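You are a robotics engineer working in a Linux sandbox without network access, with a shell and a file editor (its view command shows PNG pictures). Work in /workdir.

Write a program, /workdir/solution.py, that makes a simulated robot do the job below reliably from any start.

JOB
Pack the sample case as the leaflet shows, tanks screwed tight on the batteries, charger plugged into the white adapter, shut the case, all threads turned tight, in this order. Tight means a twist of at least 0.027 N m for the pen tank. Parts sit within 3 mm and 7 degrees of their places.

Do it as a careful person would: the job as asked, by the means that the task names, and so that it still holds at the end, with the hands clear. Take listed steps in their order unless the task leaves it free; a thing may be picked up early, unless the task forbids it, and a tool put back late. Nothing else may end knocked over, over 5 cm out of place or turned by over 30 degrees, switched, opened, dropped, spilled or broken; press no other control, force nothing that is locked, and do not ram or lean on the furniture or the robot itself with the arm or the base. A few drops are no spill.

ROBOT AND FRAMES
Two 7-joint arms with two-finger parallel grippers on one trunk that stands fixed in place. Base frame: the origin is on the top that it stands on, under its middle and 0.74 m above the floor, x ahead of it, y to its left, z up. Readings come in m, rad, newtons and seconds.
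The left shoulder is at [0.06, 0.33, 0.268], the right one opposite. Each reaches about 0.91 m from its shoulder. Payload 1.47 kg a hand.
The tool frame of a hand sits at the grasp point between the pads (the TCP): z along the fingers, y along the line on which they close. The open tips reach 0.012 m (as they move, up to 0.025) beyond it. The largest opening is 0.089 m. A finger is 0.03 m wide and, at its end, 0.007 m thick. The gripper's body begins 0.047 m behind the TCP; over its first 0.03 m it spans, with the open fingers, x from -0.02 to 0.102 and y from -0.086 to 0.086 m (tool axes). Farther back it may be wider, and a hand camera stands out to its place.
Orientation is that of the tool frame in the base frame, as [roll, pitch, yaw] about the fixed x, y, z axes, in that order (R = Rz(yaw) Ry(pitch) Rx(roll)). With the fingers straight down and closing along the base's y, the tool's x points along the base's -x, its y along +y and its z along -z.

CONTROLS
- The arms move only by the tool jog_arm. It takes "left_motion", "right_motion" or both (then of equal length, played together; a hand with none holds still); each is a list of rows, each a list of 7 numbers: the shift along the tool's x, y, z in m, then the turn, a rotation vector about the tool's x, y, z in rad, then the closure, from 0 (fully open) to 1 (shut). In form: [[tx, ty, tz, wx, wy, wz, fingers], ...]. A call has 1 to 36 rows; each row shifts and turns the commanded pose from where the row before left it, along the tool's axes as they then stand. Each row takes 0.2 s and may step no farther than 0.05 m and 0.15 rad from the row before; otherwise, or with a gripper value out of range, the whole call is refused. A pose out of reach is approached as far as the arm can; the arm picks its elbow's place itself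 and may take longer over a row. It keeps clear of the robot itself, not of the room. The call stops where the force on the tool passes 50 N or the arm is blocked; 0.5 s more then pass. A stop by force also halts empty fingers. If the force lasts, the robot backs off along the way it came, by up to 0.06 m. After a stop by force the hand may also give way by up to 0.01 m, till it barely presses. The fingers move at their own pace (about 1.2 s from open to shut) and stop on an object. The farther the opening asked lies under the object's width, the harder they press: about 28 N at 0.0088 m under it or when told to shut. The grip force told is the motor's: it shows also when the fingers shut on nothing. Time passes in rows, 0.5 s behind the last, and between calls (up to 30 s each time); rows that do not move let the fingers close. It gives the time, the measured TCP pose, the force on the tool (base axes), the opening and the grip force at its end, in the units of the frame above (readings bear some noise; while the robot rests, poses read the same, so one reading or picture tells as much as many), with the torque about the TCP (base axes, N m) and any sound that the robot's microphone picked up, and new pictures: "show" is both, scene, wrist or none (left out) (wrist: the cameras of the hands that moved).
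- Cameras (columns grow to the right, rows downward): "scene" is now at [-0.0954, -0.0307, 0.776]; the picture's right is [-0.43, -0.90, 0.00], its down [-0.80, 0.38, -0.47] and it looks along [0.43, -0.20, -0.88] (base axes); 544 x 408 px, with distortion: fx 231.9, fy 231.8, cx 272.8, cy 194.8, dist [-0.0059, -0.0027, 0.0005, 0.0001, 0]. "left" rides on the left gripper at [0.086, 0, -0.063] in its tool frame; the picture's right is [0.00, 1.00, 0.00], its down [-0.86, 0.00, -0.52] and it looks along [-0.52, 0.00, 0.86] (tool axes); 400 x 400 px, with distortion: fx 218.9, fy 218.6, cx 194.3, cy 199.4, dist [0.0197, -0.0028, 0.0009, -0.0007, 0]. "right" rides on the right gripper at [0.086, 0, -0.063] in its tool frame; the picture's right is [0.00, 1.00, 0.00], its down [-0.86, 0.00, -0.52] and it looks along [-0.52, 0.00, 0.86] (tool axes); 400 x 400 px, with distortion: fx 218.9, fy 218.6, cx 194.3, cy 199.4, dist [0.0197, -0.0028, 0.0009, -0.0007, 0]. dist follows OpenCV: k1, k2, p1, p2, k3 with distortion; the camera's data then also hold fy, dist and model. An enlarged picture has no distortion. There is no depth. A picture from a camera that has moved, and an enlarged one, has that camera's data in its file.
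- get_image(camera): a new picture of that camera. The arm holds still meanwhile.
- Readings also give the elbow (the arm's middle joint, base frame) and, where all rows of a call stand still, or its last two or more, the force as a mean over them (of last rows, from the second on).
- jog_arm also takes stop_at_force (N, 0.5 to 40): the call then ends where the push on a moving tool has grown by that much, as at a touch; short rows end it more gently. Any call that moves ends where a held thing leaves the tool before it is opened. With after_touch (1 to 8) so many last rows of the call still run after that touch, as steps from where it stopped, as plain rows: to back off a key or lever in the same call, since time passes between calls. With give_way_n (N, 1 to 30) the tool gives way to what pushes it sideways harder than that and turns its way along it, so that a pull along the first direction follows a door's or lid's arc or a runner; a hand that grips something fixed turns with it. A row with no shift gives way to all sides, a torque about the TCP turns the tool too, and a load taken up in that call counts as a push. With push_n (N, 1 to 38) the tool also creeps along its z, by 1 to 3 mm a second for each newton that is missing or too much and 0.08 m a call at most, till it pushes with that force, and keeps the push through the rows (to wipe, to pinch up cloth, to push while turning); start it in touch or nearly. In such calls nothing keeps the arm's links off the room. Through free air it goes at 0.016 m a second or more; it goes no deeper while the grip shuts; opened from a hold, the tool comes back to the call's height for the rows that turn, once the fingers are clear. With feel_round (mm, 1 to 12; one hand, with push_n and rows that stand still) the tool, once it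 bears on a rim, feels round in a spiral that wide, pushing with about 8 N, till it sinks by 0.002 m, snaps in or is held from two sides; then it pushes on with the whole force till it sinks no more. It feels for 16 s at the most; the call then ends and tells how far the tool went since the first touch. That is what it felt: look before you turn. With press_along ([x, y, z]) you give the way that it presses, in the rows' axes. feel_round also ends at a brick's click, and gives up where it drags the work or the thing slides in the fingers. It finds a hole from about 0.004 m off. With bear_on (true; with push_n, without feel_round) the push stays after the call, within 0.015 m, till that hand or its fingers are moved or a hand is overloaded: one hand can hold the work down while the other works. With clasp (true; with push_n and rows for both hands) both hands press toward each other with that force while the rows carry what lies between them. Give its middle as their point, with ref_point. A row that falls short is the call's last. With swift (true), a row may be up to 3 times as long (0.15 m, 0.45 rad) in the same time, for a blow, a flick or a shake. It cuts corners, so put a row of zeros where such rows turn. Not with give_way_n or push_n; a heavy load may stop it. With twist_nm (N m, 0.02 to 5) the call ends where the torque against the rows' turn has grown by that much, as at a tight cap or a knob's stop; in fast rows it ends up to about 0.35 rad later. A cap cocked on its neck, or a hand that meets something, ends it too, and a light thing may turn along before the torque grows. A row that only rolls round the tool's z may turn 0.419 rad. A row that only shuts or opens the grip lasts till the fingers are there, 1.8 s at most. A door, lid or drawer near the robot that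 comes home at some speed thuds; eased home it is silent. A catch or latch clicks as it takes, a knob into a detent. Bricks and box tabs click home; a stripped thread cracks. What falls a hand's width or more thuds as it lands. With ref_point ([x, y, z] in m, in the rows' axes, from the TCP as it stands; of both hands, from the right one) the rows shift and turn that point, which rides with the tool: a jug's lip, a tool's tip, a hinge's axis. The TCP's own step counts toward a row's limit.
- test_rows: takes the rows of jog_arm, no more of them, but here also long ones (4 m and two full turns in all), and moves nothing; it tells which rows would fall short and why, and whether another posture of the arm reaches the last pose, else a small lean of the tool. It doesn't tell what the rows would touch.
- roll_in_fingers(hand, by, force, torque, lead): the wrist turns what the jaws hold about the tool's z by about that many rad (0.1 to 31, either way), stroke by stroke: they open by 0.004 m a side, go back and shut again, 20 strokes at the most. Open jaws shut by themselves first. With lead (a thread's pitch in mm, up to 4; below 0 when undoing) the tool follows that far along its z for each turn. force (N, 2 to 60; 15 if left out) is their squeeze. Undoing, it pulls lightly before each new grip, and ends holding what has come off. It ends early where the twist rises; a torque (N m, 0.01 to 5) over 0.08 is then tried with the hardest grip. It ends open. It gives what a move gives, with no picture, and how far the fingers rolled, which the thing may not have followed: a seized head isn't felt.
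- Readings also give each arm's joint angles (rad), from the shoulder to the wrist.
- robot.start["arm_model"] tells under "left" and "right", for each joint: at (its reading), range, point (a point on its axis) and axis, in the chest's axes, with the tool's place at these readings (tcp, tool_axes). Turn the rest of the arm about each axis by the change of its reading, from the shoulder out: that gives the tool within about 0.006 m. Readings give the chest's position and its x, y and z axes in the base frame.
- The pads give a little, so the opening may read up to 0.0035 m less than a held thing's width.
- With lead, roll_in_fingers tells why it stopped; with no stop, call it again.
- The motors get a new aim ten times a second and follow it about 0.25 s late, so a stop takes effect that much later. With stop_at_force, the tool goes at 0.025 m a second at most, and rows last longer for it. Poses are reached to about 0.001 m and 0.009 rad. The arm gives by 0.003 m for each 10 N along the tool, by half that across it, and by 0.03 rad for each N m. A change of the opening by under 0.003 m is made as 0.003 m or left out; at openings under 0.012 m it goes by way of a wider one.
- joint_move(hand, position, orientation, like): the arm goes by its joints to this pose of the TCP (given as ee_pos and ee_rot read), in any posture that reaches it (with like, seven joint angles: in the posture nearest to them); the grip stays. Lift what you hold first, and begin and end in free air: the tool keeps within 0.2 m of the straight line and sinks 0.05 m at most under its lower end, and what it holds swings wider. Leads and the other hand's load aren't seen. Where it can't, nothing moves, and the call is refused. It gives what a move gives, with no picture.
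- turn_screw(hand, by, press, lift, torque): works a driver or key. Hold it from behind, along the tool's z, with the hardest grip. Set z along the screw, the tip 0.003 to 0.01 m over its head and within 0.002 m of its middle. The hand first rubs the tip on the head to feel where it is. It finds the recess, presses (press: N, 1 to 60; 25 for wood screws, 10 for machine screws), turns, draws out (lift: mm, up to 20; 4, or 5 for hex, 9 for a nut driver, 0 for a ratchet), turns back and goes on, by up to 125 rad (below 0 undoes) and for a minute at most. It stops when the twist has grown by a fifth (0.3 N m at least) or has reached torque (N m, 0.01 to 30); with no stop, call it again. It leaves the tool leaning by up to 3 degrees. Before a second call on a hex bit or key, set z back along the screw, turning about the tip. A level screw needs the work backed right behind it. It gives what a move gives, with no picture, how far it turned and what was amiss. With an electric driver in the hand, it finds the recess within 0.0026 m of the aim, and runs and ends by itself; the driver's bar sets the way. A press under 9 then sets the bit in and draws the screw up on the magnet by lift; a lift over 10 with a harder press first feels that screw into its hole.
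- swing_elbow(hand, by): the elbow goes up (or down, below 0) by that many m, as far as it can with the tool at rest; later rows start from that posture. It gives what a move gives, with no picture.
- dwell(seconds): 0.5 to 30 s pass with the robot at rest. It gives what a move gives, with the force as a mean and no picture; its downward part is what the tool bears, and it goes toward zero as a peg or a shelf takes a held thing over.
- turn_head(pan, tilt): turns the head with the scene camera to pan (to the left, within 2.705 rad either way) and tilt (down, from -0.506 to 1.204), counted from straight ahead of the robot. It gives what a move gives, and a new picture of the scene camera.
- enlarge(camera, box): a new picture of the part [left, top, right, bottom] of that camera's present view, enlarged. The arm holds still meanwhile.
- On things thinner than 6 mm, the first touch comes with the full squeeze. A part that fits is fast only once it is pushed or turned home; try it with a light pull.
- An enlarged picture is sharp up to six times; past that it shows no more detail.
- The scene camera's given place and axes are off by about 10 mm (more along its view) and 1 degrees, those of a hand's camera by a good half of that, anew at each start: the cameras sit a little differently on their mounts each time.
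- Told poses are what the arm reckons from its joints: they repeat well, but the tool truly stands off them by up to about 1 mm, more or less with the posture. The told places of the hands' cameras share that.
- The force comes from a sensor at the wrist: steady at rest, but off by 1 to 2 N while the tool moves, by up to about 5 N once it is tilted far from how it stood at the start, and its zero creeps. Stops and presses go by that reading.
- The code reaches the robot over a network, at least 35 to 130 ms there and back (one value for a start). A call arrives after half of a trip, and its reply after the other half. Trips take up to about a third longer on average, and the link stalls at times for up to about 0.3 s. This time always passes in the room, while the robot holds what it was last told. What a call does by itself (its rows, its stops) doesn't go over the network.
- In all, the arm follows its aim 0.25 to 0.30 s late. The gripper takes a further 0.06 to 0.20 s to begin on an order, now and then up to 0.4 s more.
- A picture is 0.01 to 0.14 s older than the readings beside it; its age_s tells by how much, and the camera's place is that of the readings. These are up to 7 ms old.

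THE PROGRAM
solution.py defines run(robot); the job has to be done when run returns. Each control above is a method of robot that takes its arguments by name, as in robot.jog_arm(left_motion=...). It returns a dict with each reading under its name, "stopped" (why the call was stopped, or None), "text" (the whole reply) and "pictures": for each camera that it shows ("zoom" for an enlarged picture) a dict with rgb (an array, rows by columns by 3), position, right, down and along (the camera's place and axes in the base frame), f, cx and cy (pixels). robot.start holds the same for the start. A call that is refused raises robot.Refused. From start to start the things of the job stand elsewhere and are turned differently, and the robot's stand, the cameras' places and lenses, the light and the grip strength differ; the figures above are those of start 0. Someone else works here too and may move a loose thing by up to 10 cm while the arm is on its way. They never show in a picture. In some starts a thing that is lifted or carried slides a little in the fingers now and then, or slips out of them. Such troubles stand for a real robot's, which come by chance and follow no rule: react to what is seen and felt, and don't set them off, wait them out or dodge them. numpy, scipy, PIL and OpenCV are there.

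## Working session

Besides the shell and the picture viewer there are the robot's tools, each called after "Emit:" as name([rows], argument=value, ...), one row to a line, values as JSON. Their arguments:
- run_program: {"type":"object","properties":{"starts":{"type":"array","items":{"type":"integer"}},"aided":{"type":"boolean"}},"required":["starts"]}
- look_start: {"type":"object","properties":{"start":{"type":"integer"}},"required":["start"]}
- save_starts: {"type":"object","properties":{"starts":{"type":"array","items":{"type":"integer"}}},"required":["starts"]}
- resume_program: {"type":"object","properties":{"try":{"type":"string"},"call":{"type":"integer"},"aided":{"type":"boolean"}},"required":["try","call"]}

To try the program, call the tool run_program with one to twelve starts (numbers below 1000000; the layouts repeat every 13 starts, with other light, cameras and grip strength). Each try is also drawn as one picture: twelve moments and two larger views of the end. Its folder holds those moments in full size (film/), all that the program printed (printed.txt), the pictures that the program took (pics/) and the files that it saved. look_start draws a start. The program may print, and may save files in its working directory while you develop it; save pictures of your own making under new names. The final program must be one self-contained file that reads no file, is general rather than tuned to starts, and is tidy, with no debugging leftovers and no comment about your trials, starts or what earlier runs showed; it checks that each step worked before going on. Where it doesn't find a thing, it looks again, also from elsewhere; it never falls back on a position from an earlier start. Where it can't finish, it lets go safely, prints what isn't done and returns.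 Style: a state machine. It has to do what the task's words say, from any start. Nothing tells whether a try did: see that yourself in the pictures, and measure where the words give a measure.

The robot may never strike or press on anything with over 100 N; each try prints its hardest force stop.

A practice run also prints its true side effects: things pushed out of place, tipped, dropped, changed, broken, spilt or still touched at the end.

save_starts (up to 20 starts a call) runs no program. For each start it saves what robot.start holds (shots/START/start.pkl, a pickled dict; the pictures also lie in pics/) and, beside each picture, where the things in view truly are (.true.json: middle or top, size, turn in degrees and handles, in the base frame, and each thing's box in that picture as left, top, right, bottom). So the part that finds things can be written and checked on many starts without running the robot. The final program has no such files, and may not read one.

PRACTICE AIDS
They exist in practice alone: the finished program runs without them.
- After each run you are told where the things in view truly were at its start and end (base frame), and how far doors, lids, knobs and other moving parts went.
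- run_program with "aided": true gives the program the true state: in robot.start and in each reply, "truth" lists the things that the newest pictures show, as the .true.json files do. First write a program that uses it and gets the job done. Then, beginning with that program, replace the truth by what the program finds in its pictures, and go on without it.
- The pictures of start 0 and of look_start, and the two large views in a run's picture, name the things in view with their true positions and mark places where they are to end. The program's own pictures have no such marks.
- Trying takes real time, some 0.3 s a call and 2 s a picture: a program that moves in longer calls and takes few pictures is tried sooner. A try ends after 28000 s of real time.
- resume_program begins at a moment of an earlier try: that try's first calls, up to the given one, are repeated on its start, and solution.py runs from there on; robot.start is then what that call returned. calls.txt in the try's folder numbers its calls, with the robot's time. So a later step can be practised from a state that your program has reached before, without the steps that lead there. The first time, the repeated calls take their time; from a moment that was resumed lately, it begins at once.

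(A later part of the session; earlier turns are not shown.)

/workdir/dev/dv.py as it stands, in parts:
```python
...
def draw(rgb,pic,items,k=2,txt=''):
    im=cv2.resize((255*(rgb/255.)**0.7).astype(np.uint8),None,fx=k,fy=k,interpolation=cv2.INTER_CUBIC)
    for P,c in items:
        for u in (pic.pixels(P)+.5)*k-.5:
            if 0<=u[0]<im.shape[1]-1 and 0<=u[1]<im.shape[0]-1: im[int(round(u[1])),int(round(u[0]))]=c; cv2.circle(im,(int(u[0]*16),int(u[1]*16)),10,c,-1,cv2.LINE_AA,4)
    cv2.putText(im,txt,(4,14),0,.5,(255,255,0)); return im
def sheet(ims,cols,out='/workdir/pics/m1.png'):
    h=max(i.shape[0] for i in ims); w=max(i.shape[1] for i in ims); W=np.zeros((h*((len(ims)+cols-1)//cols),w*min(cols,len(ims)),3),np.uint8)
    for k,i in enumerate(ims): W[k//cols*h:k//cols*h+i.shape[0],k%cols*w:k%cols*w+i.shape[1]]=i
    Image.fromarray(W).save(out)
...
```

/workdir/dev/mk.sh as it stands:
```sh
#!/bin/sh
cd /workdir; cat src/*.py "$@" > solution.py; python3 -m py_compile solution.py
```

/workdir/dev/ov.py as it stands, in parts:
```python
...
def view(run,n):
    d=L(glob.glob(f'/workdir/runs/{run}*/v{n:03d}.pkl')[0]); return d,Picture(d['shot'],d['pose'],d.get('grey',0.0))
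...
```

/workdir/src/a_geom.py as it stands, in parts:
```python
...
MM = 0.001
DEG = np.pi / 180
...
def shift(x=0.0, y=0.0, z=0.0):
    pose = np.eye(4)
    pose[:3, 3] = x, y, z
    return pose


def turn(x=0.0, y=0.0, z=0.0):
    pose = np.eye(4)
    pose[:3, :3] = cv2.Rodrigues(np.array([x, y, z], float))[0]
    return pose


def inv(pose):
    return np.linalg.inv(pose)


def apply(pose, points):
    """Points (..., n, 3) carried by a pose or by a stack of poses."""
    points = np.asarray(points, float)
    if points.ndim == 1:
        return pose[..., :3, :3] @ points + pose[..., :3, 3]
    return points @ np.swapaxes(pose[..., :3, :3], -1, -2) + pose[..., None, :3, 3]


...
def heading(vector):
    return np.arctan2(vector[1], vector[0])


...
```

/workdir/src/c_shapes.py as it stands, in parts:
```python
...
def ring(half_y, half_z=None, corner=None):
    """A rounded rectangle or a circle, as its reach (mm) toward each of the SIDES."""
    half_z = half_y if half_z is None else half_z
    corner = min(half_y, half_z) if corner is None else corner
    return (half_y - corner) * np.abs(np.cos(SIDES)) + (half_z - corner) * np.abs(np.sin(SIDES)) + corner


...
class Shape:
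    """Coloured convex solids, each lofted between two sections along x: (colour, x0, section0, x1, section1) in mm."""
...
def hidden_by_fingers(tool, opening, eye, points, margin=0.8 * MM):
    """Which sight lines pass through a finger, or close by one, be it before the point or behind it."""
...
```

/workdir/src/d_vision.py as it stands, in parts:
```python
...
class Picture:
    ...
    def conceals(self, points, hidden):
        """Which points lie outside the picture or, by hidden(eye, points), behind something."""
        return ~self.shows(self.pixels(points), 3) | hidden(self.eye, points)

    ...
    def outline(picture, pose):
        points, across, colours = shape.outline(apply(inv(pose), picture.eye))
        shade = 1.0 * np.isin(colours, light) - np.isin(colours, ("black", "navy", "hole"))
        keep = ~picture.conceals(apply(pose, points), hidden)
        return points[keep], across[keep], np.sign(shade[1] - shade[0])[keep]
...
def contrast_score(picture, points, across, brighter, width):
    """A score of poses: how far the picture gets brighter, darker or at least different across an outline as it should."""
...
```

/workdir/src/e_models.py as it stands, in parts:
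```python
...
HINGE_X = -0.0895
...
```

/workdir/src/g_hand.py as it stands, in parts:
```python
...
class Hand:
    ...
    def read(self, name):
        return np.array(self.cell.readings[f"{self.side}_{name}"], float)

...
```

```bash
cd /workdir && cat src/j_pens.py src/m_machine.py
```

```text
# ---------------------------------------------------------------- screwing a tank on a battery

# Where the hands meet: the pose of the thread, with the pen's axis rising toward the left hand.
MEETINGS = [shift(x, y, 0.1) @ turn(z=90 * DEG) @ turn(y=-35 * DEG) for x, y in ((0.34, 0.0), (0.37, 0.0), (0.38, -0.1))]
MOUTHPIECE = 0.009
# The left hand on a tank's mouthpiece, its z along the tank and its camera to one side.
END_GRIP = shift(0.0487 + finger_tip(MOUTHPIECE)) @ frame((0, 0, 0), (0, 1, 0), (-1, 0, 0))
CAMERA_SWEEP = np.array([(0.093 * np.cos(angle), 0.093 * np.sin(angle), -0.075, 0.021) for angle in SIDES[::3]])
FIRST_TURN = 3.0
THREAD_PITCH_MM = 0.5
TIGHT_NM = 0.05


class PenShop:
    """The right hand holds a battery, the left hand screws a tank on it."""

    def __init__(self, cell):
        self.cell, self.left, self.right = cell, cell.hands["left"], cell.hands["right"]

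    def meet(self, swing):
        """The right hand presents its part, and the left hand lines up behind it with room to roll by an angle."""
        left, right = self.left, self.right
        left.park()
        for meeting in MEETINGS:
            try:
                right.reach([[meeting @ inv(right.hold)]])
            except Trouble:
                continue
            self.cell.check_hold(right)
            goal = right.held @ END_GRIP
            poses = [goal @ shift(z=-0.03), goal, goal @ turn(z=swing / 2), goal @ turn(z=swing)]
            found = left.planner(load=CAMERA_SWEEP if swing else NO_LOAD).postures(poses, 4 * MM)
            if found:
                return left.travel(poses[0], found[0][1])
        raise Trouble("the hands find no place to meet")

    def reach_mouthpiece(self):
        """Bring the left fingers round the mouthpiece of what the right hand holds; gives that thing's pose."""
        left, right = self.left, self.right
        left.open_to(0.04)
        self.meet(FIRST_TURN if right.part.loose else 0.0)
        left.creep(right.held @ END_GRIP @ shift(z=-0.005), "the mouthpiece")
        pose = self.cell.sight(left.look(TANK.points(right.held), 0.012), right)
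        left.open_to(MOUTHPIECE + 2 * PLAY)
        left.settle(pose @ END_GRIP, apply(inv(END_GRIP), (0.05, 0, 0)))
        return pose

    def hand_over(self):
        left, right = self.left, self.right
        pose = self.reach_mouthpiece()
        left.grasp(right.part, pose, MOUTHPIECE)
        right.release(0.008)
        right.move(right.aim @ shift(z=-0.04))
        left.entry, right.entry = left.aim, right.aim
        left.hold = aligned(left.hold, inv(END_GRIP))
        self.cell.check_hold(left)

    def joined_pose(self):
        """Where the left hand has to bring the tank; each camera sees the other hand's part from the side."""
        cell, left, right = self.cell, self.left, self.right
        for hand in (left, right):
            cell.check_hold(hand)
        battery_view = left.look(apply(right.held, [(0, 0, 0), (-0.05, 0, 0)]), 0.016)
        tank_view = right.look(apply(left.held, [(0, 0, 0), (0.05, 0, 0)]), 0.016)
        battery, tank = cell.sight(battery_view, right), cell.sight(tank_view, left)
        misfit = combine([(battery_view.eye, left.held, aligned(battery, left.held)),
                          (tank_view.eye, tank, aligned(right.held, tank))])
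        self.cell.note("misfit", misfit[:3] @ right.held[:3, :3] / MM, misfit[3:] @ right.held[:3, :3] / DEG)
        return nudge(left.held, misfit)

    def twist(self, angle, **options):
        left = self.left
        left.follow([left.aim @ left.hold @ turn(x=-part) @ inv(left.hold) for part in np.linspace(0, angle, 22)[1:]], **options)

    def start_thread(self):
        """Set the tank on the battery and turn it until it holds there by itself."""
        left, right = self.left, self.right
        self.meet(FIRST_TURN)
        joined = aligned(right.held, left.held)
        for _ in range(3):
            left.creep(joined @ shift(0.022) @ inv(left.hold), "the battery")
            guess, joined = joined, self.joined_pose()
            if np.linalg.norm(offset(guess, joined) / ([2 * MM] * 3 + [3 * DEG] * 3)) < 1:
                break
        axis, unloaded = joined[:3, 0], right.read("wrist_force")
        for aside in np.array([(0, 0), (1, 0), (-1, 0), (0, 1), (0, -1)]) * 1.3 * MM:
            left.settle(joined @ shift(0.006, *aside) @ inv(left.hold), left.hold[:3, 3])
            touched = left.move(shift(*-0.009 * axis) @ left.aim, 0.006, stop_at_force=2.5)
            self.cell.note("touch", touched, apply(inv(joined), left.held[:3, 3]) / MM, left.read("wrist_force"))
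            if touched and (left.held[:3, 3] - joined[:3, 3]) @ axis < 2.8 * MM:
                break
        else:
            raise Trouble("the tank's stud does not go into the battery")
        self.twist(FIRST_TURN, push_n=4)
        pressed = left.aim
        self.cell.note("turned", apply(inv(joined), left.held[:3, 3]) / MM, left.read("wrist_force"), left.read("ft_torque"))
        for back in (0.0055, 0.007, 0.0085):
            left.move(shift(*back * axis) @ pressed, 0.01)
            holds = (right.read("wrist_force") - unloaded) @ axis > 1.4
            self.cell.note("pulled", (right.read("wrist_force") - unloaded) @ axis, apply(inv(joined), left.held[:3, 3]) / MM, left.read("wrist_force"))
            if holds:
                break
        left.move(shift(*(back - 0.0025) * axis) @ pressed, 0.01)
        if not holds:
            self.twist(-FIRST_TURN)
            raise Trouble("the tank's thread did not take")
        pose = left.held
        right.hold = inv(right.tool) @ aligned(joined, right.held)
        left.release(PLAY)
        right.part.join_mate()
        right.part.loose = True
        left.move(aligned(pose, left.tool @ inv(END_GRIP)) @ END_GRIP, 0.02)

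    def tighten(self):
        left, pen = self.left, self.right.part
        if np.linalg.norm(left.tool[:3, 3] - (self.right.held @ END_GRIP)[:3, 3]) > 0.008:
            self.reach_mouthpiece()
        for _ in range(5):
            stopped = left.act("roll_in_fingers", hand="left", by=15.0, force=15, torque=TIGHT_NM, lead=THREAD_PITCH_MM)
            self.cell.note("rolled", self.cell.readings["fingers rolled"], left.opening)
            if stopped and float(self.cell.readings["fingers rolled"]) < 0.3:
                pen.loose = False
                break
        left.open_to(0.025)
        left.move(left.aim @ shift(z=-0.035))
        left.entry = left.aim
        if pen.loose:
            raise Trouble(f"the tank does not get tight on the {pen.name}")


# ---------------------------------------------------------------- plugging the charger in

SOCKET_UP = shift(z=0.04) @ inv(UPRIGHT)
PLUG_LENGTH = 0.0099


def sight_plug(cell, hand):
    """Find how the held charger stands to the socket. Its own camera cannot tell its tilt, so the other one looks too."""
    adapter, other = hand.part.mate, hand.other
    both = np.vstack([CHARGER.points(hand.held), ADAPTER.points(adapter.pose)])
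    side_view = other.look(both, 0.012)
    cell.measure_resting(side_view, adapter)
    from_side = side_view.eye, cell.sight(side_view, hand), adapter.pose
    own_view = hand.look(both, 0.012)
    cell.measure_held(hand, own_view)
    cell.measure_resting(own_view, adapter)
    misfit = combine([from_side, (own_view.eye, hand.held, adapter.pose)])
    cell.note("plug misfit", misfit[:3] @ adapter.pose[:3, :3] / MM, misfit[3:] @ adapter.pose[:3, :3] / DEG)
    hand.hold = inv(hand.tool) @ nudge(adapter.pose, -misfit)


def plug_in(cell, hand):
    """Push the held charger down into the adapter, which stands on the table with its socket up."""
    charger, adapter, other = hand.part, hand.part.mate, hand.other
    other.park()
    tool, height = adapter.pose @ inv(hand.hold), 0.013
    hand.reach([[raised(tool, 0.035), tool]])
    cell.measure_resting(hand.look(ADAPTER.points(adapter.pose), 0.018), adapter)
    hand.creep(raised(adapter.pose @ inv(hand.hold), 0.025), "the adapter")
    across = heading(adapter.pose[:3, 1] * np.sign(adapter.pose[1, 1]) * other.arm.mirror * -1)
    other.open_to(FULL_OPENING)
    other.reach([other.viewing(adapter.pose[:3, 3], distance, across + swing * DEG, slant * DEG)]
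                for swing in (0, 20, -20, 35, -35) for distance, slant in ((0.26, 55), (0.32, 55), (0.32, 40)))
    sight_plug(cell, hand)
    socket = adapter.pose
    for aside, forth in ((0, 0), (0, 1), (0, -1), (1, 0), (-1, 0), (0, 2), (0, -2)):
        tool = socket @ shift(0, 0.7 * MM * aside, 0.7 * MM * forth) @ inv(hand.hold)
        hand.settle(raised(tool, height), apply(hand.hold, (PLUG_LENGTH, 0, 0)), 0.25 * MM)
        hand.move(raised(hand.aim, 0.004 - height), 0.005, stop_at_force=5)
        cell.note("entered", apply(inv(socket), hand.held[:3, 3]) / MM, hand.read("wrist_force"))
        if hand.held[2, 3] - socket[2, 3] < PLUG_LENGTH - 1.7 * MM:
            break
    else:
        raise Trouble("the plug does not find the socket")
    cell.sounds.clear()
    for force in (18, 26):
        hand.move(raised(hand.aim, -0.018), 0.008, stop_at_force=force)
        cell.note("pushed", apply(inv(socket), hand.held[:3, 3]) / MM, hand.read("wrist_force"), cell.sounds)
        if cell.sounds or hand.held[2, 3] - socket[2, 3] < MM:
            charger.join_mate()
            hand.move(raised(hand.aim, LIFT + 0.004), 0.04)
            hand.entry = hand.aim
            return
    raise Trouble("the plug does not go home")


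# ---------------------------------------------------------------- shutting the lid

PUSH_POINT = 0.158


def lid_pusher(cell, angle, lean, gap=0.0):
    """The pose in which a rounded corner of the shut fingers lies on the lid's top, or their edge on its rim."""
    into = max(angle + lean - 90 * DEG, 0)
    standoff = LID_THICKNESS + gap + (0.004 + (LID_LENGTH - PUSH_POINT) * np.sin(into)) / np.cos(into)
    corner = apply(cell.lid(angle), (PUSH_POINT, 0, standoff))
    return shift(*corner) @ pointing_down(heading(cell.case[:3, 0]), lean) @ shift(-0.012, 0, 0.004 - finger_tip(0))


def shut_lid(cell, hand):
    """Reach behind the lid, ease it down along its arc and press it home; the catch is heard and the height is felt."""
    hand.open_to(0)
    planner = Planner(hand.arm, hand.read("joint angles"), 0.0, NO_LOAD, ROOM, hand.other.balls())
    for lean in np.array([20, 30, 10, 40]) * DEG:
        behind = lid_pusher(cell, LID_OPEN, lean, 0.018)
        arc = [lid_pusher(cell, angle * DEG, lean) for angle in (*range(98, 20, -3), *range(20, 1, -1))]
        found = planner.postures([raised(behind, LIFT), behind, *arc[::4]], WORK_MARGIN)
        if found:
            break
    else:
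        raise Trouble("the hand does not get behind the lid")
    hand.travel(raised(behind, LIFT), found[0][1])
    hand.creep(behind, "the back of the lid")
    cell.sounds.clear()
    shut = lid_pusher(cell, 0, lean)
    if not hand.follow(arc, stop_at_force=10):
        hand.move(raised(shut, -0.006), 0.008, stop_at_force=10)
    gap = hand.tool[2, 3] - shut[2, 3]
    cell.note("lid", gap / MM, cell.sounds, hand.read("wrist_force"))
    hand.move(raised(hand.aim, LIFT))
    hand.entry = hand.aim
    if abs(gap) > 2.5 * MM or not cell.sounds:
        raise Trouble("the lid did not shut")


# ---------------------------------------------------------------- the state machine

class State(Enum):
    SET_UP = auto()
    SURVEY = auto()
    PLAN = auto()
    SEARCH = auto()
    PICK = auto()
    HAND_OVER = auto()
    START_THREAD = auto()
    TIGHTEN = auto()
    STAND_UP = auto()
    PLUG_IN = auto()
    PLACE = auto()
    INSPECT = auto()
    SHUT = auto()
    RECOVER = auto()
    FINISH = auto()
    END = auto()


class Packer:
    """Each state is the method of its name and gives the next state. PLAN reads the next step from what is known."""

    def __init__(self, robot):
        self.cell = Cell(robot)
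        self.finder, self.pens = Finder(self.cell), PenShop(self.cell)
        self.left, self.right = self.cell.hands["left"], self.cell.hands["right"]
        self.calibrated, self.surveyed, self.is_shut = set(), False, False
        self.item = self.part = self.stand = None
        self.troubles = Counter()

    def run(self):
        state = State.SET_UP
        while state is not State.END:
            try:
                state = getattr(self, state.name.lower())()
            except Trouble as trouble:
                print(f"{state.name}: {trouble}")
                self.troubles[self.item] += 1
                state = State.RECOVER if self.troubles[self.item] <= 4 else State.FINISH

    def set_up(self):
        for hand in (self.right, self.left):
            if hand not in self.calibrated:
                hand.park(PARKING[hand.side])
                hand.calibrate()
                self.calibrated.add(hand)
        return State.SURVEY

    def survey(self):
        self.finder.find_parts([self.finder.visit(*view) for view in VIEWS[:3]])
        self.surveyed = True
        return State.PLAN

    def plan(self):
        cell = self.cell
        if not self.surveyed:
            return State.SET_UP
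        self.item = item = next((item for item in cell.items if not item.packed), None)
        if not cell.case_known or self.finder.missing():
            return State.SEARCH
        if item is None:
            return State.INSPECT
        mate = item.mate
        mate_waits = mate and not (self.left.part is mate if mate.is_round else self.stands_ready(mate))
        self.part = part = mate if mate_waits else item
        if not cell.holder(part):
            return State.PICK
        if mate_waits:
            return State.HAND_OVER if mate.is_round else State.STAND_UP
        if mate:
            return State.START_THREAD if mate.is_round else State.PLUG_IN
        return State.TIGHTEN if item.loose else State.PLACE

    def stands_ready(self, adapter):
        return not self.cell.holder(adapter) and adapter.pose[2, 0] < -0.95

    def search(self):
        cell, finder = self.cell, self.finder
        hints = [pose[:2, 3] for pose in [None if cell.case_known else cell.case] + [part.pose for part in finder.missing()]
                 if pose is not None]
        for view in sorted(VIEWS, key=lambda view: np.linalg.norm(hints[0] - view[1:3])) if hints else VIEWS[::-1]:
            finder.find_parts([finder.visit(*view)])
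            if cell.case_known and not finder.missing():
                return State.PLAN
        raise Trouble("not found: " + ", ".join(["the case"] * (not cell.case_known) + [part.name for part in finder.missing()]))

    def standing_places(self):
        return [shift(*spot) @ turn(z=yaw * DEG) @ SOCKET_UP for spot in self.finder.clear_spots(self.part)[:2] for yaw in (-40, 0)]

    def errand(self):
        """Which hands may take the present part, the likelier first, and where they then have to bring it."""
        item, part = self.item, self.part
        hands = [self.left, self.right] if part.centre[1] > -0.25 else [self.right, self.left]
        seat = [self.cell.case @ item.seat]
        if item.loose or item.mate and item.is_round:
            return [self.right], [MEETINGS[:1]] + [seat] * (part is item)
        if part is not item:
            return hands, [self.standing_places()[:1]]
        return hands, [[item.mate.pose], seat] if item.mate else [seat]

    def pick(self):
        cell, part = self.cell, self.part
        hands, goals = self.errand()
        cost, hand, grip, pose = choose_grip(hands, part, part.pose, part.grips, goals)
        if hand is None:
            return self.move_aside(hands, goals)
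        cell.note("pick", part.name, hand.side, part.grips.index(grip), cost)
        part.pose = pose
        pick(cell, hand, part, grip)
        return State.PLAN

    def move_aside(self, hands, goals):
        """Put a part that cannot be taken with a fitting grip down at a clear spot, where it can."""
        cell, part = self.cell, self.part
        height = -part.shape.low[2]
        for spot, yaw in itertools.product(self.finder.clear_spots(part)[:2], range(-180, 180, 45)):
            goal = shift(*spot) @ turn(z=yaw * DEG) @ shift(-part.shape.middle[0], 0, height)
            if choose_grip(hands, part, goal, part.grips[:1], goals)[0] < 4:
                _, hand, grip, part_pose = choose_grip([self.left, self.right], part, part.pose, part.spare_grips, [[goal]])
                if hand:
                    cell.note("aside", part.name, hand.side, part.spare_grips.index(grip), spot, yaw)
                    pick(cell, hand, part, grip)
                    put_down(cell, hand, goal)
                    return State.PLAN
        raise Trouble(f"no grip suits the {part.name}")

    def hand_over(self):
        self.pens.hand_over()
        return State.PLAN

    def start_thread(self):
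        self.pens.start_thread()
        return State.PLAN

    def tighten(self):
        self.pens.tighten()
        return State.PLAN

    def stand_up(self):
        put_down(self.cell, self.cell.holder(self.part), self.standing_places()[0])
        return State.PLAN

    def plug_in(self):
        plug_in(self.cell, self.cell.holder(self.part))
        return State.PLAN

    def place(self):
        place(self.cell, self.cell.holder(self.part))
        return State.PLAN

    def inspect(self):
        cell, hand = self.cell, self.right
        self.left.park()
        hand.open_to(FULL_OPENING)
        hand.reach([hand.viewing(cell.case[:3, 3], 0.2, heading(cell.case[:3, 0]), slant * DEG)] for slant in (15, 25, 35))
        picture = hand.overview()
        cell.measure_case(picture)
        for item in cell.items:
            check_seat(cell, picture, item)
        return State.SHUT

    def shut(self):
        shut_lid(self.cell, self.right)
        self.is_shut = True
        return State.FINISH

    def recover(self):
        """See what the hands still hold, and back them out of what they were doing."""
        for hand in (self.left, self.right):
            hand.aim = hand.tool
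            if hand.part:
                hand.open_to(0)
            if hand.entry is not None and np.linalg.norm(offset(hand.aim, hand.entry)) > 2 * MM:
                hand.move(hand.entry, 0.04)
        return State.PLAN

    def finish(self):
        for hand in (self.left, self.right):
            try:
                hand.park()
            except Trouble as trouble:
                print(f"FINISH: {trouble}")
        undone = [f"the {item.name} is not packed" for item in self.cell.items if not item.packed]
        undone += [] if self.is_shut else ["the case is not shut"]
        print("Not done: " + "; ".join(undone) if undone else "The case is packed and shut.")
        return State.END


def run(robot):
    Packer(robot).run()
```

```bash
cd /workdir && cat dev/probe.py dev/ov.py dev/ed.py dev/lg.sh dev/e8.py dev/dv.py; ls dev; ls
```

```text
import pickle as _pk, sys as _sys, time as _tm
np.set_printoptions(precision=2,suppress=True,linewidth=170)
_log=dict(n=0,calls=0,t0=_tm.time(),truth=None,t=0,pend=None); _f=open('log.txt','w')
def _say(*a): print(*[round(float(x),2) if isinstance(x,(float,np.floating)) else x for x in a],file=_f,flush=True)
Cell.note=lambda self,*a: _say('    v%d'%_log['n'],*a)
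_call=Cell.call
def _flush(c):
    if _log['pend']:
        d=_log['pend']; _log['pend']=None; W=c.whereabouts()
        d.update(case=c.case,parts={p.name:(W.get(p),p.packed,p in c.items and p.mate is None) for p in c.parts}); _pk.dump(d,open('v%03d.pkl'%d['n'],'wb'))
def _c(self,control,**k):
    if control!='enlarge' or _log['pend']: _flush(self)
    r=_call(self,control,**k); _log['calls']+=1; _log['t']=r.get('t',_log['t']); _log['cell']=self
    if r.get('truth'): _log['truth']=r['truth']
    if r.get('stopped') and 'asked' not in r['stopped']: _say('    [%d] stop %s: %s'%(_log['calls'],control,r['stopped'][:250]))
    if 'heard' in r: _say('    [%d] heard %s'%(_log['calls'],r['heard']))
    return r
Cell.call=_c
_dev=Hand.develop
def _d(self,shot):
    p=_dev(self,shot)
    if self.grey is None and _sys._getframe(1).f_code.co_name=='overview': return p
    pass; c=self.cell; _flush(c); _log['n']+=1
    _log['pend']=dict(n=_log['n'],shot={**shot,"rgb":np.clip(shot["rgb"],0,255).astype(np.uint8)},pose=p.pose,grey=0.0 if self.grey is None else self.grey,side=self.side,tool=self.tool,opening=self.opening,truth=_log['truth'],by=_sys._getframe(2).f_code.co_name,
      hands={s:(h.tool,h.opening,h.part and h.part.name,h.hold) for s,h in c.hands.items()},call=_log['calls'])
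    return p
Hand.develop=_d
def _wrap(name):
    f=getattr(Packer,name)
    def g(self):
        _say('%s %s [call %d, t %.0f, real %.0f]'%(name.upper(),self.part.name if self.part else '',_log['calls'],_log['t'],_tm.time()-_log['t0']))
        try: return f(self)
        except Trouble as e: _say('  TROUBLE',e,'[call %d]'%_log['calls']); raise
        finally: _flush(self.cell)
    setattr(Packer,name,g)
for _s in State:
    if _s.name not in('PLAN','END'): _wrap(_s.name.lower())
_mh=Cell.measure_held
def _mh2(self,hand,picture):
    try: _mh(self,hand,picture)
    finally:
        if _log['truth']:
            c=apply(hand.held,hand.part.shape.middle); t=min(_log['truth'],key=lambda t:np.linalg.norm(c-t['centre']))
            _say('        true',t['name'][:12],(t['centre']-c)@hand.tool[:3,:3]*1e3,'tilt',t.get('tilt'),'vs',np.degrees(np.arccos(abs(hand.held[2,0]))))
Cell.measure_held=_mh2
_rec=Packer.recover
Packer.recover=lambda self: State.FINISH if sum(self.troubles.values())>=5 else _rec(self)
_fin=Packer.finish
def _finish(self):
    if _log['truth'] and self.cell.case is not None:
        for t in _log['truth']:
            d=apply(inv(self.cell.case),t['centre'])*1000
            if abs(d[0])<90 and abs(d[1])<125: _say('   ',t['name'],d,t.get('yaw'),t.get('tilt'))
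    return _fin(self)
Packer.finish=_finish
exec(open('/workdir/dev/dv.py').read())
PARTS={p.name:p for it in make_parts() for p in (it,it.mate) if p}
def view(run,n):
    d=L(glob.glob(f'/workdir/runs/{run}*/v{n:03d}.pkl')[0]); return d,Picture(d['shot'],d['pose'],d.get('grey',0.0))
def shape_of(d,name):
    sh=PARTS[name].shape
    return sh+PARTS[name].mate.shape if PARTS[name].mate and d['parts'][name][2] else sh
def overlay(run,n,k=1.25):
    d,p=view(run,n); items=[]
    for name,(T,packed,joined) in d['parts'].items():
        if T is not None and p.shows(p.pixels(apply(T,PARTS[name].shape.middle)),-100):
            items.append((apply(T,shape_of(d,name).outline(apply(inv(T),p.eye),2*MM)[0]),(255,0,0)))
    if d['case'] is not None: items.append((apply(d['case'],RIM_POINTS),(0,255,0)))
    return draw(d['shot']['rgb'],p,items,k*400/len(d['shot']['rgb'])*(2 if len(d['shot']['rgb'])>500 and k>1.25 else 1),f'{n} {d["by"]}')
if __name__=='__main__' and sys.argv[0].endswith('ov.py'):
    run=sys.argv[1]; K=float(os.environ.get('K',1)); sheet([overlay(run,int(n),K) for n in sys.argv[2:]],int(os.environ.get('C',4)))
def sub(f,a,b,n=1):
    f='/workdir/'+f; s=open(f).read(); assert s.count(a)>=1,(f,a); open(f,'w').write(s.replace(a,b) if n==0 else s.replace(a,b,n))
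def between(f,a,b,new):
    f='/workdir/'+f; s=open(f).read(); i=s.index(a); j=s.index(b,i+1) if b else len(s); open(f,'w').write(s[:i]+new+s[j:])
#!/bin/sh
# lg.sh run_start pattern before after
grep -E -B${3:-6} -A${4:-0} -m${5:-1} "$2" /workdir/runs/$1/log.txt | cut -c1-${W:-170}
def run(robot):
    for pan,tilt in((-1.9,.15),(-2.6,.3),(1.7,.2)): robot.turn_head(pan=pan,tilt=tilt)
exec(open('/workdir/dev/off.py').read())
from PIL import Image
A0=np.arctan2(0.518,0.8555); MNT=shift(0.086,0,-0.063); MNT[:3,:3]=np.array([[0,1,0],[-np.cos(A0),0,-np.sin(A0)],[-np.sin(A0),0,np.cos(A0)]]).T
def toolof(st,h):
    T=shift(*st[h+'_ee_pos']); T[:3,:3]=Rotation.from_euler('xyz',st[h+'_ee_rot']).as_matrix(); return T
def draw(rgb,pic,items,k=2,txt=''):
    im=cv2.resize((255*(rgb/255.)**0.7).astype(np.uint8),None,fx=k,fy=k,interpolation=cv2.INTER_CUBIC)
    for P,c in items:
        for u in (pic.pixels(P)+.5)*k-.5:
            if 0<=u[0]<im.shape[1]-1 and 0<=u[1]<im.shape[0]-1: im[int(round(u[1])),int(round(u[0]))]=c; cv2.circle(im,(int(u[0]*16),int(u[1]*16)),10,c,-1,cv2.LINE_AA,4)
    cv2.putText(im,txt,(4,14),0,.5,(255,255,0)); return im
def sheet(ims,cols,out='/workdir/pics/m1.png'):
    h=max(i.shape[0] for i in ims); w=max(i.shape[1] for i in ims); W=np.zeros((h*((len(ims)+cols-1)//cols),w*min(cols,len(ims)),3),np.uint8)
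    for k,i in enumerate(ims): W[k//cols*h:k//cols*h+i.shape[0],k%cols*w:k%cols*w+i.shape[1]]=i
    Image.fromarray(W).save(out)
def mm(x,y,z,yaw): return shift(x*MM,y*MM,z*MM)@turn(z=yaw*DEG)
def oldpic(f,s,h):
    d=L(f); T=toolof(d['st'],h)
    return d,Picture(d['pic'],T@L('/workdir/dev/ms.pkl')[s,h]),T
class Rb:
    Refused=Exception
BOARD={'tank 1':('L',mm(105,-85,20,90)),'tank 2':('L',mm(55,-85,20,90)),'charger':('L',mm(-28,-75,20,180)),'adapter':('L',mm(-70,-75,20,180)),'car adapter':('L',mm(-95,53,20,-90)),'tin':('L',mm(60,55,4,0)@UPRIGHT),
 'purple battery':('R',mm(55,72,20,90)),'white battery':('R',mm(105,72,20,90)),**{f'coil {i+1}':('L',mm(-28,y,9,0)@UPRIGHT) for i,y in enumerate((0,40,80))},**{f'{n} bottle':('R',mm(-25,y,20,180)) for n,y in(('green',80),('red',30),('brown',-20),('yellow',-70))}}
BOARD['white adapter']=BOARD.pop('adapter'); BOARD['tin']=('L',mm(60,55,4,180)@UPRIGHT)
Cell.note=lambda self,*a: print('   ',*a)
def seats(c):
    for p in c.items:
        k=p.name.split()[0]
        if 'bottle' in p.name: p.seat=placed_at(-8.5,BOTTLE_ROWS[BOTTLE_COLOURS.index(k)],-.2,180)
        if 'battery' in p.name: p.seat=placed_at(PEN_ROWS[PEN_COLOURS.index(k)],-31,-.75,90)
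def mock(s):
    Rb.start=L(f'/workdir/shots/{s}/start.pkl'); m=Packer(Rb); c=m.cell; o=truth(s); c.case=o['case']; c.case_known=True; seats(c)
    for p in c.parts: b,T=BOARD[p.name]; p.pose=o[b]@T; p.known=True
    m.finder.clear={sp:box_distance(o['L'],(.125,.11,1),np.array(sp))>.04 for sp in SPOTS}
    return m
ba.py
base.py
col.py
dims.py
dv.py
e1.py
e2.py
e3.py
e4.py
e5.py
e6.py
e7.py
e8.py
ed.py
f1.py
fe.pkl
he.pkl
kin.py
lay.py
lg.sh
mk.sh
mont.py
ms.pkl
off.py
ov.py
probe.py
sv.py
t1.py
t10.py
t11.py
t12.py
t13.py
t14.py
t15.py
t16.py
t17.py
t18.py
t19.py
t2.py
t20.py
t21.py
t22.py
t23.py
t24.py
t3.py
t4.py
t5.py
t6.py
t7.py
t8.py
t9.py
util.py
views.pkl
vis0.py
why.py
__pycache__
dev
old
pics
runs
shots
solution.py
src
start0
```

```bash
cd /workdir && dev/mk.sh dev/probe.py; ls runs; cat dev/off.py dev/lay.py dev/t12.py dev/why.py; ls runs/026_start29 | grep -v pkl; cat runs/026_start29/log.txt | grep -v '^ ' 
```

```text
002_start1
003_start0
004_start0
005_start0
006_start0
007_start0
008_start0
008_start3
008_start7
009_start0
010_start3
011_start3
012_start3
013_start3
014_start3
015_start7
016_start3
017_start3
018_start7
019_start13
019_start15
019_start22
020_start3
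021_start3
022_start3
023_start3
024_start3
025_start3
025_start5
025_start7
025_start9
026_start26
026_start27
026_start28
026_start29
026_start30
026_start31
026_start32
026_start33
026_start34
026_start36
026_start37
026_start38
027_start34
028_start34
029_start34
030_start34
031_start34
import os; os.environ['OMP_NUM_THREADS']='1'; os.environ['OPENBLAS_NUM_THREADS']='1'
import glob,pickle,time,sys,json
sys.path.insert(0,'/workdir/dev')
exec(''.join(open(f).read() for f in sorted(glob.glob('/workdir/src/*.py'))))
np.set_printoptions(precision=4,suppress=True,linewidth=170)
from lay import layout
def L(f): return pickle.load(open(f,'rb'))
OFF={'pen tank':None,'plug-in charger':(-16,-75,90),'white mains adapter':(-90,-75,90),'seal tin':(60,55,90),'car adapter':(-95,24,180),
 'purple pen battery':(55,31,90+90),'white pen battery':(105,31,180),'cherry sample bottle':(-56,30,270),'menthol sample bottle':(-56,80,270),'tobacco sample bottle':(-56,-20,270),'vanilla sample bottle':(-56,-70,270)}
def truth(s):
    T=layout(s%13); o={}
    for t in T:
        if t['name']=='sample case': o['case']=shift(*t['centre'][:2],0.026)@turn(z=(t['yaw']-90)*DEG)
        if OFF.get(t['name']):
            x,y,a=OFF[t['name']]; o['R' if t['centre'][1]<-.3 else 'L']=shift(*t['centre'][:2])@turn(z=(t['yaw']-a)*DEG)@shift(-x*MM,-y*MM)
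    return o
import json,glob,numpy as np
def layout(s):
    T={}
    for f in glob.glob(f'/workdir/shots/{s}/pics/*.true.json'):
        for t in json.load(open(f))['things']:
            T[(t['name'],tuple(t['centre']))]=t
    return list(T.values())
if __name__=='__main__':
  for s in range(13):
    T=layout(s); B=[t for t in T if t['name']=='parts board']
    print(s,[(t['name'][:9],t['centre'][:2],t.get('yaw',t.get('now'))) for t in T if t['name'] in('parts board','sample case','sample case lid') or 'leaf' in t['name'] or 'stand' in t['name']])
    o=[]
    for t in T:
        if 'case' in t['name'] or 'board' in t['name'] or 'leaf' in t['name']: continue
        b=[b for b in B if (b['centre'][1]>-.25)==(t['centre'][1]>-.3)]
        if not b: o.append((t['name'][:6],'abs',t['centre'][:2],t['yaw'])); continue
        b=b[0]; a=np.radians(b['yaw']-90); d=np.array(t['centre'][:2])-b['centre'][:2]
        o.append((t['name'][:7],int(round(1000*(d@[np.cos(a),np.sin(a)]))),int(round(1000*(d@[-np.sin(a),np.cos(a)])))))
    if s<4 or s==12: print('    ',sorted(o))
exec(open('/workdir/dev/dv.py').read())
for s in map(int,sys.argv[1:]):
    m=mock(s); c=m.cell; o=''; t0=time.time()
    for it in c.items:
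        m.item=it
        for part in ([it.mate] if it.mate else [])+[it]:
            m.part=part; hands,goals=m.errand(); cost,h,g,T=choose_grip(hands,part,part.pose,part.grips,goals)
            o+=' %s:'%part.name[:3]+('%s%d/%.1f'%(h.side[0],part.grips.index(g),cost)+('r%.0f'%(np.linalg.norm(rotvec(T@inv(part.pose)))/DEG) if part.stands else '') if h else '----')
            if part.name=='white adapter': part.pose=goals[0][0]
    print(s,o,'%.0fs'%(time.time()-t0),flush=True)
exec(open('/workdir/dev/dv.py').read())
def why(m,h,T,w,load=NO_LOAD):
    pl=h.planner(w,load,NO_OTHER_ARM); r=pl.postures([raised(T,LIFT),T],-.5); o=''
    if not r: return 'unreachable'
    q=r[0][1]; e,g=pl.follow(q[None],[raised(T,LIFT),T])
    for J in(q,e[0]):
        C,R=h.arm.balls(J,pl.tool_balls); G=np.array([box_distance(p,hf,C)-R for p,hf in pl.boxes]); G[:,~pl.moving]=9; b,k=np.unravel_index(G.argmin(),G.shape)
        o+=' box%d ball%d %.0f low %.0f|'%(b,k,G.min()*1000,1000*(C[:,2]-R)[pl.moving&~pl.tips].min())
    return '%.0f'%(g[0]*1000)+o
if __name__=='__main__':
  m=mock(11); p=[p for p in m.cell.parts if p.name=='car adapter'][0]; print(p.centre,heading(p.pose[:3,0])/DEG)
  for g in p.grips:
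    for h in(m.left,m.right): print(h.side,why(m,h,p.pose@g.pose,g.width+.008),'   seat',why(m,h,m.cell.case@p.seat@g.pose,g.width+.008))
calls.txt
film
film.png
log.txt
pics
printed.txt
solution.py
SET_UP  [call 0, t 0, real 0]
SURVEY  [call 14, t 17, real 24]
PICK tank 1 [call 42, t 43, real 182]
HAND_OVER tank 1 [call 55, t 88, real 217]
PICK white battery [call 78, t 112, real 251]
START_THREAD white battery [call 89, t 129, real 272]
TIGHTEN white battery [call 107, t 153, real 316]
PLACE white battery [call 111, t 224, real 404]
PICK tank 2 [call 129, t 246, real 438]
HAND_OVER tank 2 [call 139, t 258, real 452]
PICK purple battery [call 156, t 280, real 479]
START_THREAD purple battery [call 168, t 298, real 501]
TIGHTEN purple battery [call 189, t 324, real 549]
PLACE purple battery [call 193, t 395, real 648]
PICK car adapter [call 216, t 420, real 683]
PLACE car adapter [call 227, t 434, real 698]
PICK white adapter [call 250, t 461, real 732]
STAND_UP white adapter [call 262, t 481, real 751]
PICK charger [call 270, t 494, real 767]
PLUG_IN charger [call 279, t 506, real 779]
PLACE charger [call 297, t 534, real 814]
PICK red bottle [call 315, t 557, real 849]
PLACE red bottle [call 327, t 578, real 869]
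PICK yellow bottle [call 346, t 601, real 901]
PLACE yellow bottle [call 359, t 620, real 918]
PICK green bottle [call 373, t 635, real 934]
PLACE green bottle [call 382, t 646, real 942]
PICK brown bottle [call 395, t 660, real 957]
PLACE brown bottle [call 404, t 670, real 965]
PICK tin [call 421, t 687, real 982]
PLACE tin [call 434, t 707, real 997]
PICK coil 1 [call 451, t 724, real 1016]
PLACE coil 1 [call 463, t 743, real 1030]
PICK coil 2 [call 477, t 758, real 1047]
PLACE coil 2 [call 488, t 773, real 1058]
RECOVER coil 2 [call 551, t 829, real 1170]
PLACE coil 2 [call 553, t 832, real 1174]
PICK coil 3 [call 570, t 847, real 1193]
PLACE coil 3 [call 582, t 864, real 1207]
INSPECT coil 3 [call 604, t 888, real 1234]
SHUT coil 3 [call 611, t 893, real 1240]
FINISH coil 3 [call 619, t 920, real 1294]
```

View /workdir/start0/pics/000_scene.png

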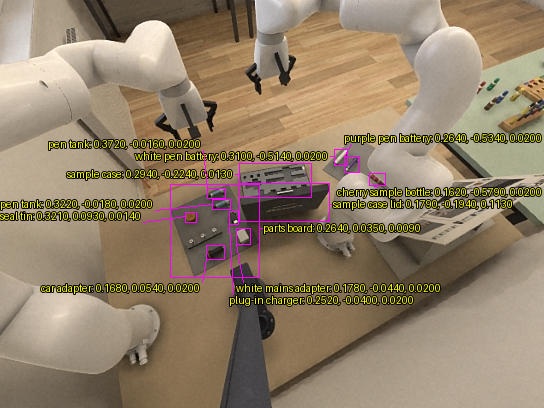

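```bash
cd /workdir && ls pics | head -50; cat runs/026_start29/printed.txt | tail -60
```

```text
all_scene.png
m1.png
m2.png
m3.png
PLACE: the coil 2 does not go into its pocket
The case is packed and shut.
```

```bash
cd /workdir && for s in 26 27 28 30 31 32 33 34 36 37 38; do echo "== $s"; grep -E "TROUBLE" runs/026_start$s/log.txt | cut -c1-150; done
```

```text
== 26
  TROUBLE the tank 2 is not where it was [call 150]
  TROUBLE joint_move was refused: it found no way there; nothing moved [call 309]
  TROUBLE the case is not where it was [call 521]
  TROUBLE the coil 3 is not made out in the left hand [call 656]
  TROUBLE the coil 3 is not made out in the left hand [call 664]
== 27
  TROUBLE the case is not where it was [call 458]
  TROUBLE the case is not where it was [call 474]
  TROUBLE the case is not where it was [call 491]
  TROUBLE the case is not where it was [call 507]
  TROUBLE the case is not where it was [call 524]
== 28
  TROUBLE the charger does not go into its pocket [call 364]
  TROUBLE the right hand finds no free posture [call 367]
  TROUBLE the right hand finds no free posture [call 370]
  TROUBLE the right hand finds no free posture [call 373]
  TROUBLE the right hand finds no free posture [call 376]
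== 30
  TROUBLE no grip suits the white adapter [call 249]
  TROUBLE no grip suits the white adapter [call 249]
  TROUBLE no grip suits the white adapter [call 249]
  TROUBLE no grip suits the white adapter [call 249]
  TROUBLE no grip suits the white adapter [call 249]
== 31
  TROUBLE the tank 2 is not where it was [call 135]
  TROUBLE the hand does not get behind the lid [call 570]
  TROUBLE the hand does not get behind the lid [call 578]
  TROUBLE the hand does not get behind the lid [call 586]
  TROUBLE the hand does not get behind the lid [call 595]
== 32
  TROUBLE the case is not where it was [call 419]
  TROUBLE the case is not where it was [call 438]
  TROUBLE the hand does not get behind the lid [call 623]
  TROUBLE the hand does not get behind the lid [call 632]
  TROUBLE the hand does not get behind the lid [call 641]
== 33
== 34
  TROUBLE the right hand met something on its way to the case [call 333]
  TROUBLE the right hand met something on its way to the case [call 339]
  TROUBLE the right hand met something on its way to the case [call 345]
  TROUBLE the right hand met something on its way to the case [call 351]
  TROUBLE the right hand met something on its way to the case [call 357]
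== 36
  TROUBLE the left hand finds no free posture [call 309]
  TROUBLE the left hand finds no free posture [call 312]
  TROUBLE the left hand finds no free posture [call 314]
  TROUBLE the left hand finds no free posture [call 316]
  TROUBLE the left hand finds no free posture [call 318]
== 37
  TROUBLE the case is not where it was [call 442]
  TROUBLE the case is not where it was [call 458]
  TROUBLE the case is not where it was [call 475]
  TROUBLE the tin slipped out of the left hand [call 491]
  TROUBLE the case is not where it was [call 515]
== 38
  TROUBLE joint_move was refused: it found no way there; nothing moved [call 572]
  TROUBLE joint_move was refused: it found no way there; nothing moved [call 581]
  TROUBLE joint_move was refused: it found no way there; nothing moved [call 590]
  TROUBLE joint_move was refused: it found no way there; nothing moved [call 599]
  TROUBLE joint_move was refused: it found no way there; nothing moved [call 608]
```

```bash
cd /workdir && for r in 002_start1 003_start0 004_start0 005_start0; do echo $r; ls runs/$r/pics | head -30 | tr '\n' ' '; echo; done; cat runs/026_start29/calls.txt | head -20 | cut -c1-200
```

```text
002_start1
000_left.json 000_left.png 000_right.json 000_right.png 000_scene.json 000_scene.png 
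003_start0
000_left.json 000_left.png 000_right.json 000_right.png 000_scene.json 000_scene.png 005_right.json 005_right.png 006_zoom.json 006_zoom.png 007_zoom.json 007_zoom.png 008_zoom.json 008_zoom.png 009_zoom.json 009_zoom.png 010_zoom.json 010_zoom.png 011_zoom.json 011_zoom.png 012_zoom.json 012_zoom.png 
004_start0
000_left.json 000_left.png 000_right.json 000_right.png 000_scene.json 000_scene.png 005_right.json 005_right.png 006_zoom.json 006_zoom.png 007_zoom.json 007_zoom.png 008_zoom.json 008_zoom.png 009_zoom.json 009_zoom.png 010_zoom.json 010_zoom.png 011_zoom.json 011_zoom.png 012_zoom.json 012_zoom.png 
005_start0
000_left.json 000_left.png 000_right.json 000_right.png 000_scene.json 000_scene.png 005_zoom.json 005_zoom.png 006_zoom.json 006_zoom.png 007_zoom.json 007_zoom.png 008_zoom.json 008_zoom.png 009_zoom.json 009_zoom.png 011_right.json 011_right.png 012_zoom.json 012_zoom.png 013_zoom.json 013_zoom.png 014_zoom.json 014_zoom.png 015_zoom.json 015_zoom.png 019_right.json 019_right.png 024_right.json 024_right.png 
1 2.3 s joint_move
2 4.5 s joint_move
3 6.3 s jog_arm
4 6.4 s enlarge
5 8.5 s jog_arm
6 8.6 s enlarge
7 8.7 s enlarge
8 10.9 s joint_move
9 13.1 s joint_move
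10 14.9 s jog_arm
11 15.0 s enlarge
12 17.1 s jog_arm
13 17.2 s enlarge
14 17.2 s enlarge
15 18.7 s joint_move
16 20.0 s joint_move
17 21.4 s joint_move
18 22.7 s joint_move
19 23.6 s jog_arm
20 25.1 s joint_move
```

```bash
cd /workdir && python3 -c "
from PIL import Image
ims=[Image.open(f'runs/004_start0/pics/{n:03d}_zoom.png') for n in (6,7,8,9,10,11)]
print([i.size for i in ims])
W=Image.new('RGB',(1200,800))
for k,i in enumerate(ims): W.paste(i.resize((400,400)),(k%3*400,k//3*400))
W.save('pics/m1.png')"
```

```text
[(400, 400), (400, 400), (400, 400), (400, 400), (400, 400), (400, 400)]
```

View /workdir/pics/m1.png

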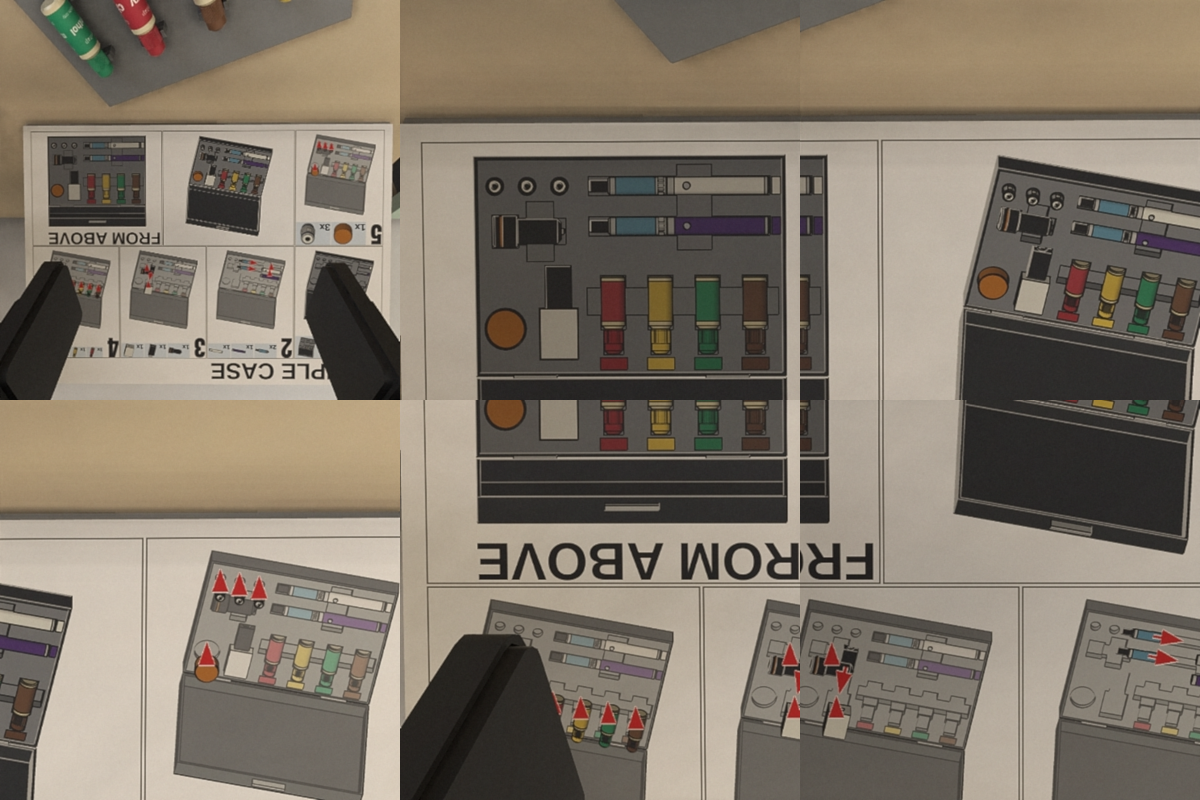

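```bash
cd /workdir && for s in 26 31; do grep -E "find tank|resting tank|pick tank|TROUBLE the tank" runs/026_start$s/log.txt | cut -c1-150; done; cat > dev/t25.py <<'E'
exec(open('/workdir/dev/ov.py').read())
for s in (26,31):
    for n in range(1,60):
        try: d,p=view(f'026_start{s}',n)
        except: continue
        if d['by'] in('overview','pick') or n in(9,10):
            print(s,n,d['by'],[(k,(v[0][:3,3]*1000).round() if v[0] is not None else None) for k,v in d['parts'].items() if 'tank' in k])
E
python3 dev/t25.py | head -30
```

```text
    v9 find tank 1 [0.81 0.81 0.26 0.24 0.23]
    v9 find tank 2 [0.81 0.81 0.24 0.23 0.22]
    v9 pick tank 1 right 0 1.27
    v10 resting tank 1 0.94 0.9
    v27 pick tank 2 right 0 1.17
    v28 resting tank 2 0.23 0.24
  TROUBLE the tank 2 is not where it was [call 150]
    v29 find tank 2 [0.82 0.23 0.23 0.19]
    v29 pick tank 2 right 0 1.28
    v30 resting tank 2 0.88 0.87
    v9 find tank 1 [0.73 0.72 0.35 0.35 0.31]
    v9 find tank 2 [0.73 0.72 0.31 0.28 0.27]
    v9 pick tank 1 right 0 1.41
    v10 resting tank 1 0.94 0.87
    v23 pick tank 2 right 0 1.35
    v24 resting tank 2 0.21 0.28
  TROUBLE the tank 2 is not where it was [call 135]
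    v25 find tank 2 [0.73 0.2  0.16 0.14]
    v25 pick tank 2 right 0 1.29
    v26 resting tank 2 0.92 0.88
26 7 overview [('tank 1', None), ('tank 2', None)]
26 8 overview [('tank 1', None), ('tank 2', None)]
26 9 overview [('tank 1', array([322., -47.,  20.])), ('tank 2', array([322., -47.,  20.]))]
26 10 pick [('tank 1', array([323., -47.,  20.])), ('tank 2', array([322., -47.,  20.]))]
26 14 pick [('tank 1', array([407., 240.,  84.])), ('tank 2', array([322., -47.,  20.]))]
26 28 pick [('tank 2', None)]
26 29 overview [('tank 2', array([373., -44.,  20.]))]
26 30 pick [('tank 2', array([373., -44.,  20.]))]
26 34 pick [('tank 2', array([408., 240.,  83.]))]
26 44 pick []
26 49 pick []
26 51 pick []
26 53 pick []
31 7 overview [('tank 1', None), ('tank 2', None)]
31 8 overview [('tank 1', None), ('tank 2', None)]
31 9 overview [('tank 1', array([287., -54.,  19.])), ('tank 2', array([287., -54.,  19.]))]
31 10 pick [('tank 1', array([286., -54.,  20.])), ('tank 2', array([287., -54.,  19.]))]
31 14 pick [('tank 1', array([408., 240.,  84.])), ('tank 2', array([287., -54.,  19.]))]
31 24 pick [('tank 2', None)]
31 25 overview [('tank 2', array([337., -61.,  20.]))]
31 26 pick [('tank 2', array([335., -61.,  20.]))]
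31 30 pick [('tank 2', array([408., 241.,  84.]))]
31 40 pick []
31 45 pick []
31 47 pick []
31 55 pick []
```

```bash
cd /workdir && cat > dev/t26.py <<'E'
exec(open('/workdir/dev/ov.py').read())
LID=Shape([("black",0,ring(125,11,0),178,ring(125,11,0))])
ims=[]
for s in (26,27,28,29,30,31,32,33,34,36,37,38):
    d,p=view(f'026_start{s}',7)
    case=d['case']; hid=lambda eye,P: hidden_by_fingers(d['tool'],d['opening'],eye,P,2*MM)
    ang=np.arange(40,115,1.0); sc=[]
    t0=time.time()
    pose=lambda a: case@shift(HINGE_X)@turn(y=-a*DEG)@shift(z=.011)
    for a in ang:
        P,A,c=LID.outline(apply(inv(pose(a)),p.eye),5*MM); k=(P[:,0]>.06)&~p.conceals(apply(pose(a),P),hid)
        b=np.where(c[1]=='outside',1.,-1.)
        sc.append(contrast_score(p,P[k],A[k],b[k],2*MM)(pose(a)[None])[0] if k.sum()>5 else 0)
    sc=np.array(sc); a=ang[sc.argmax()]
    tr=[t for t in d['truth'] if 'lid' in t['name']]
    tc=apply(inv(case),tr[0]['centre']); 
    print(s,a,sc.max().round(2),'2nd',sc[np.abs(ang-a)>3].max().round(2),'true',(np.degrees(np.arctan2(tc[2],tc[0]-HINGE_X))-np.degrees(np.arctan2(11,89))).round(1),case[:2,3],heading(case[:3,0])/DEG//1,round(time.time()-t0,2))
    P=LID.outline(apply(inv(pose(a)),p.eye),5*MM)[0]
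    if s in(27,34,38): ims.append(draw(d['shot']['rgb'],p,[(apply(pose(a),P),(255,0,0))],.55,str(s)))
sheet(ims,3)
E
python3 dev/t26.py
```

```text
Traceback (most recent call last):
  File "/workdir/dev/t26.py", line 16, in <module>
    tc=apply(inv(case),tr[0]['centre']);
                       ~~^^^
IndexError: list index out of range
```

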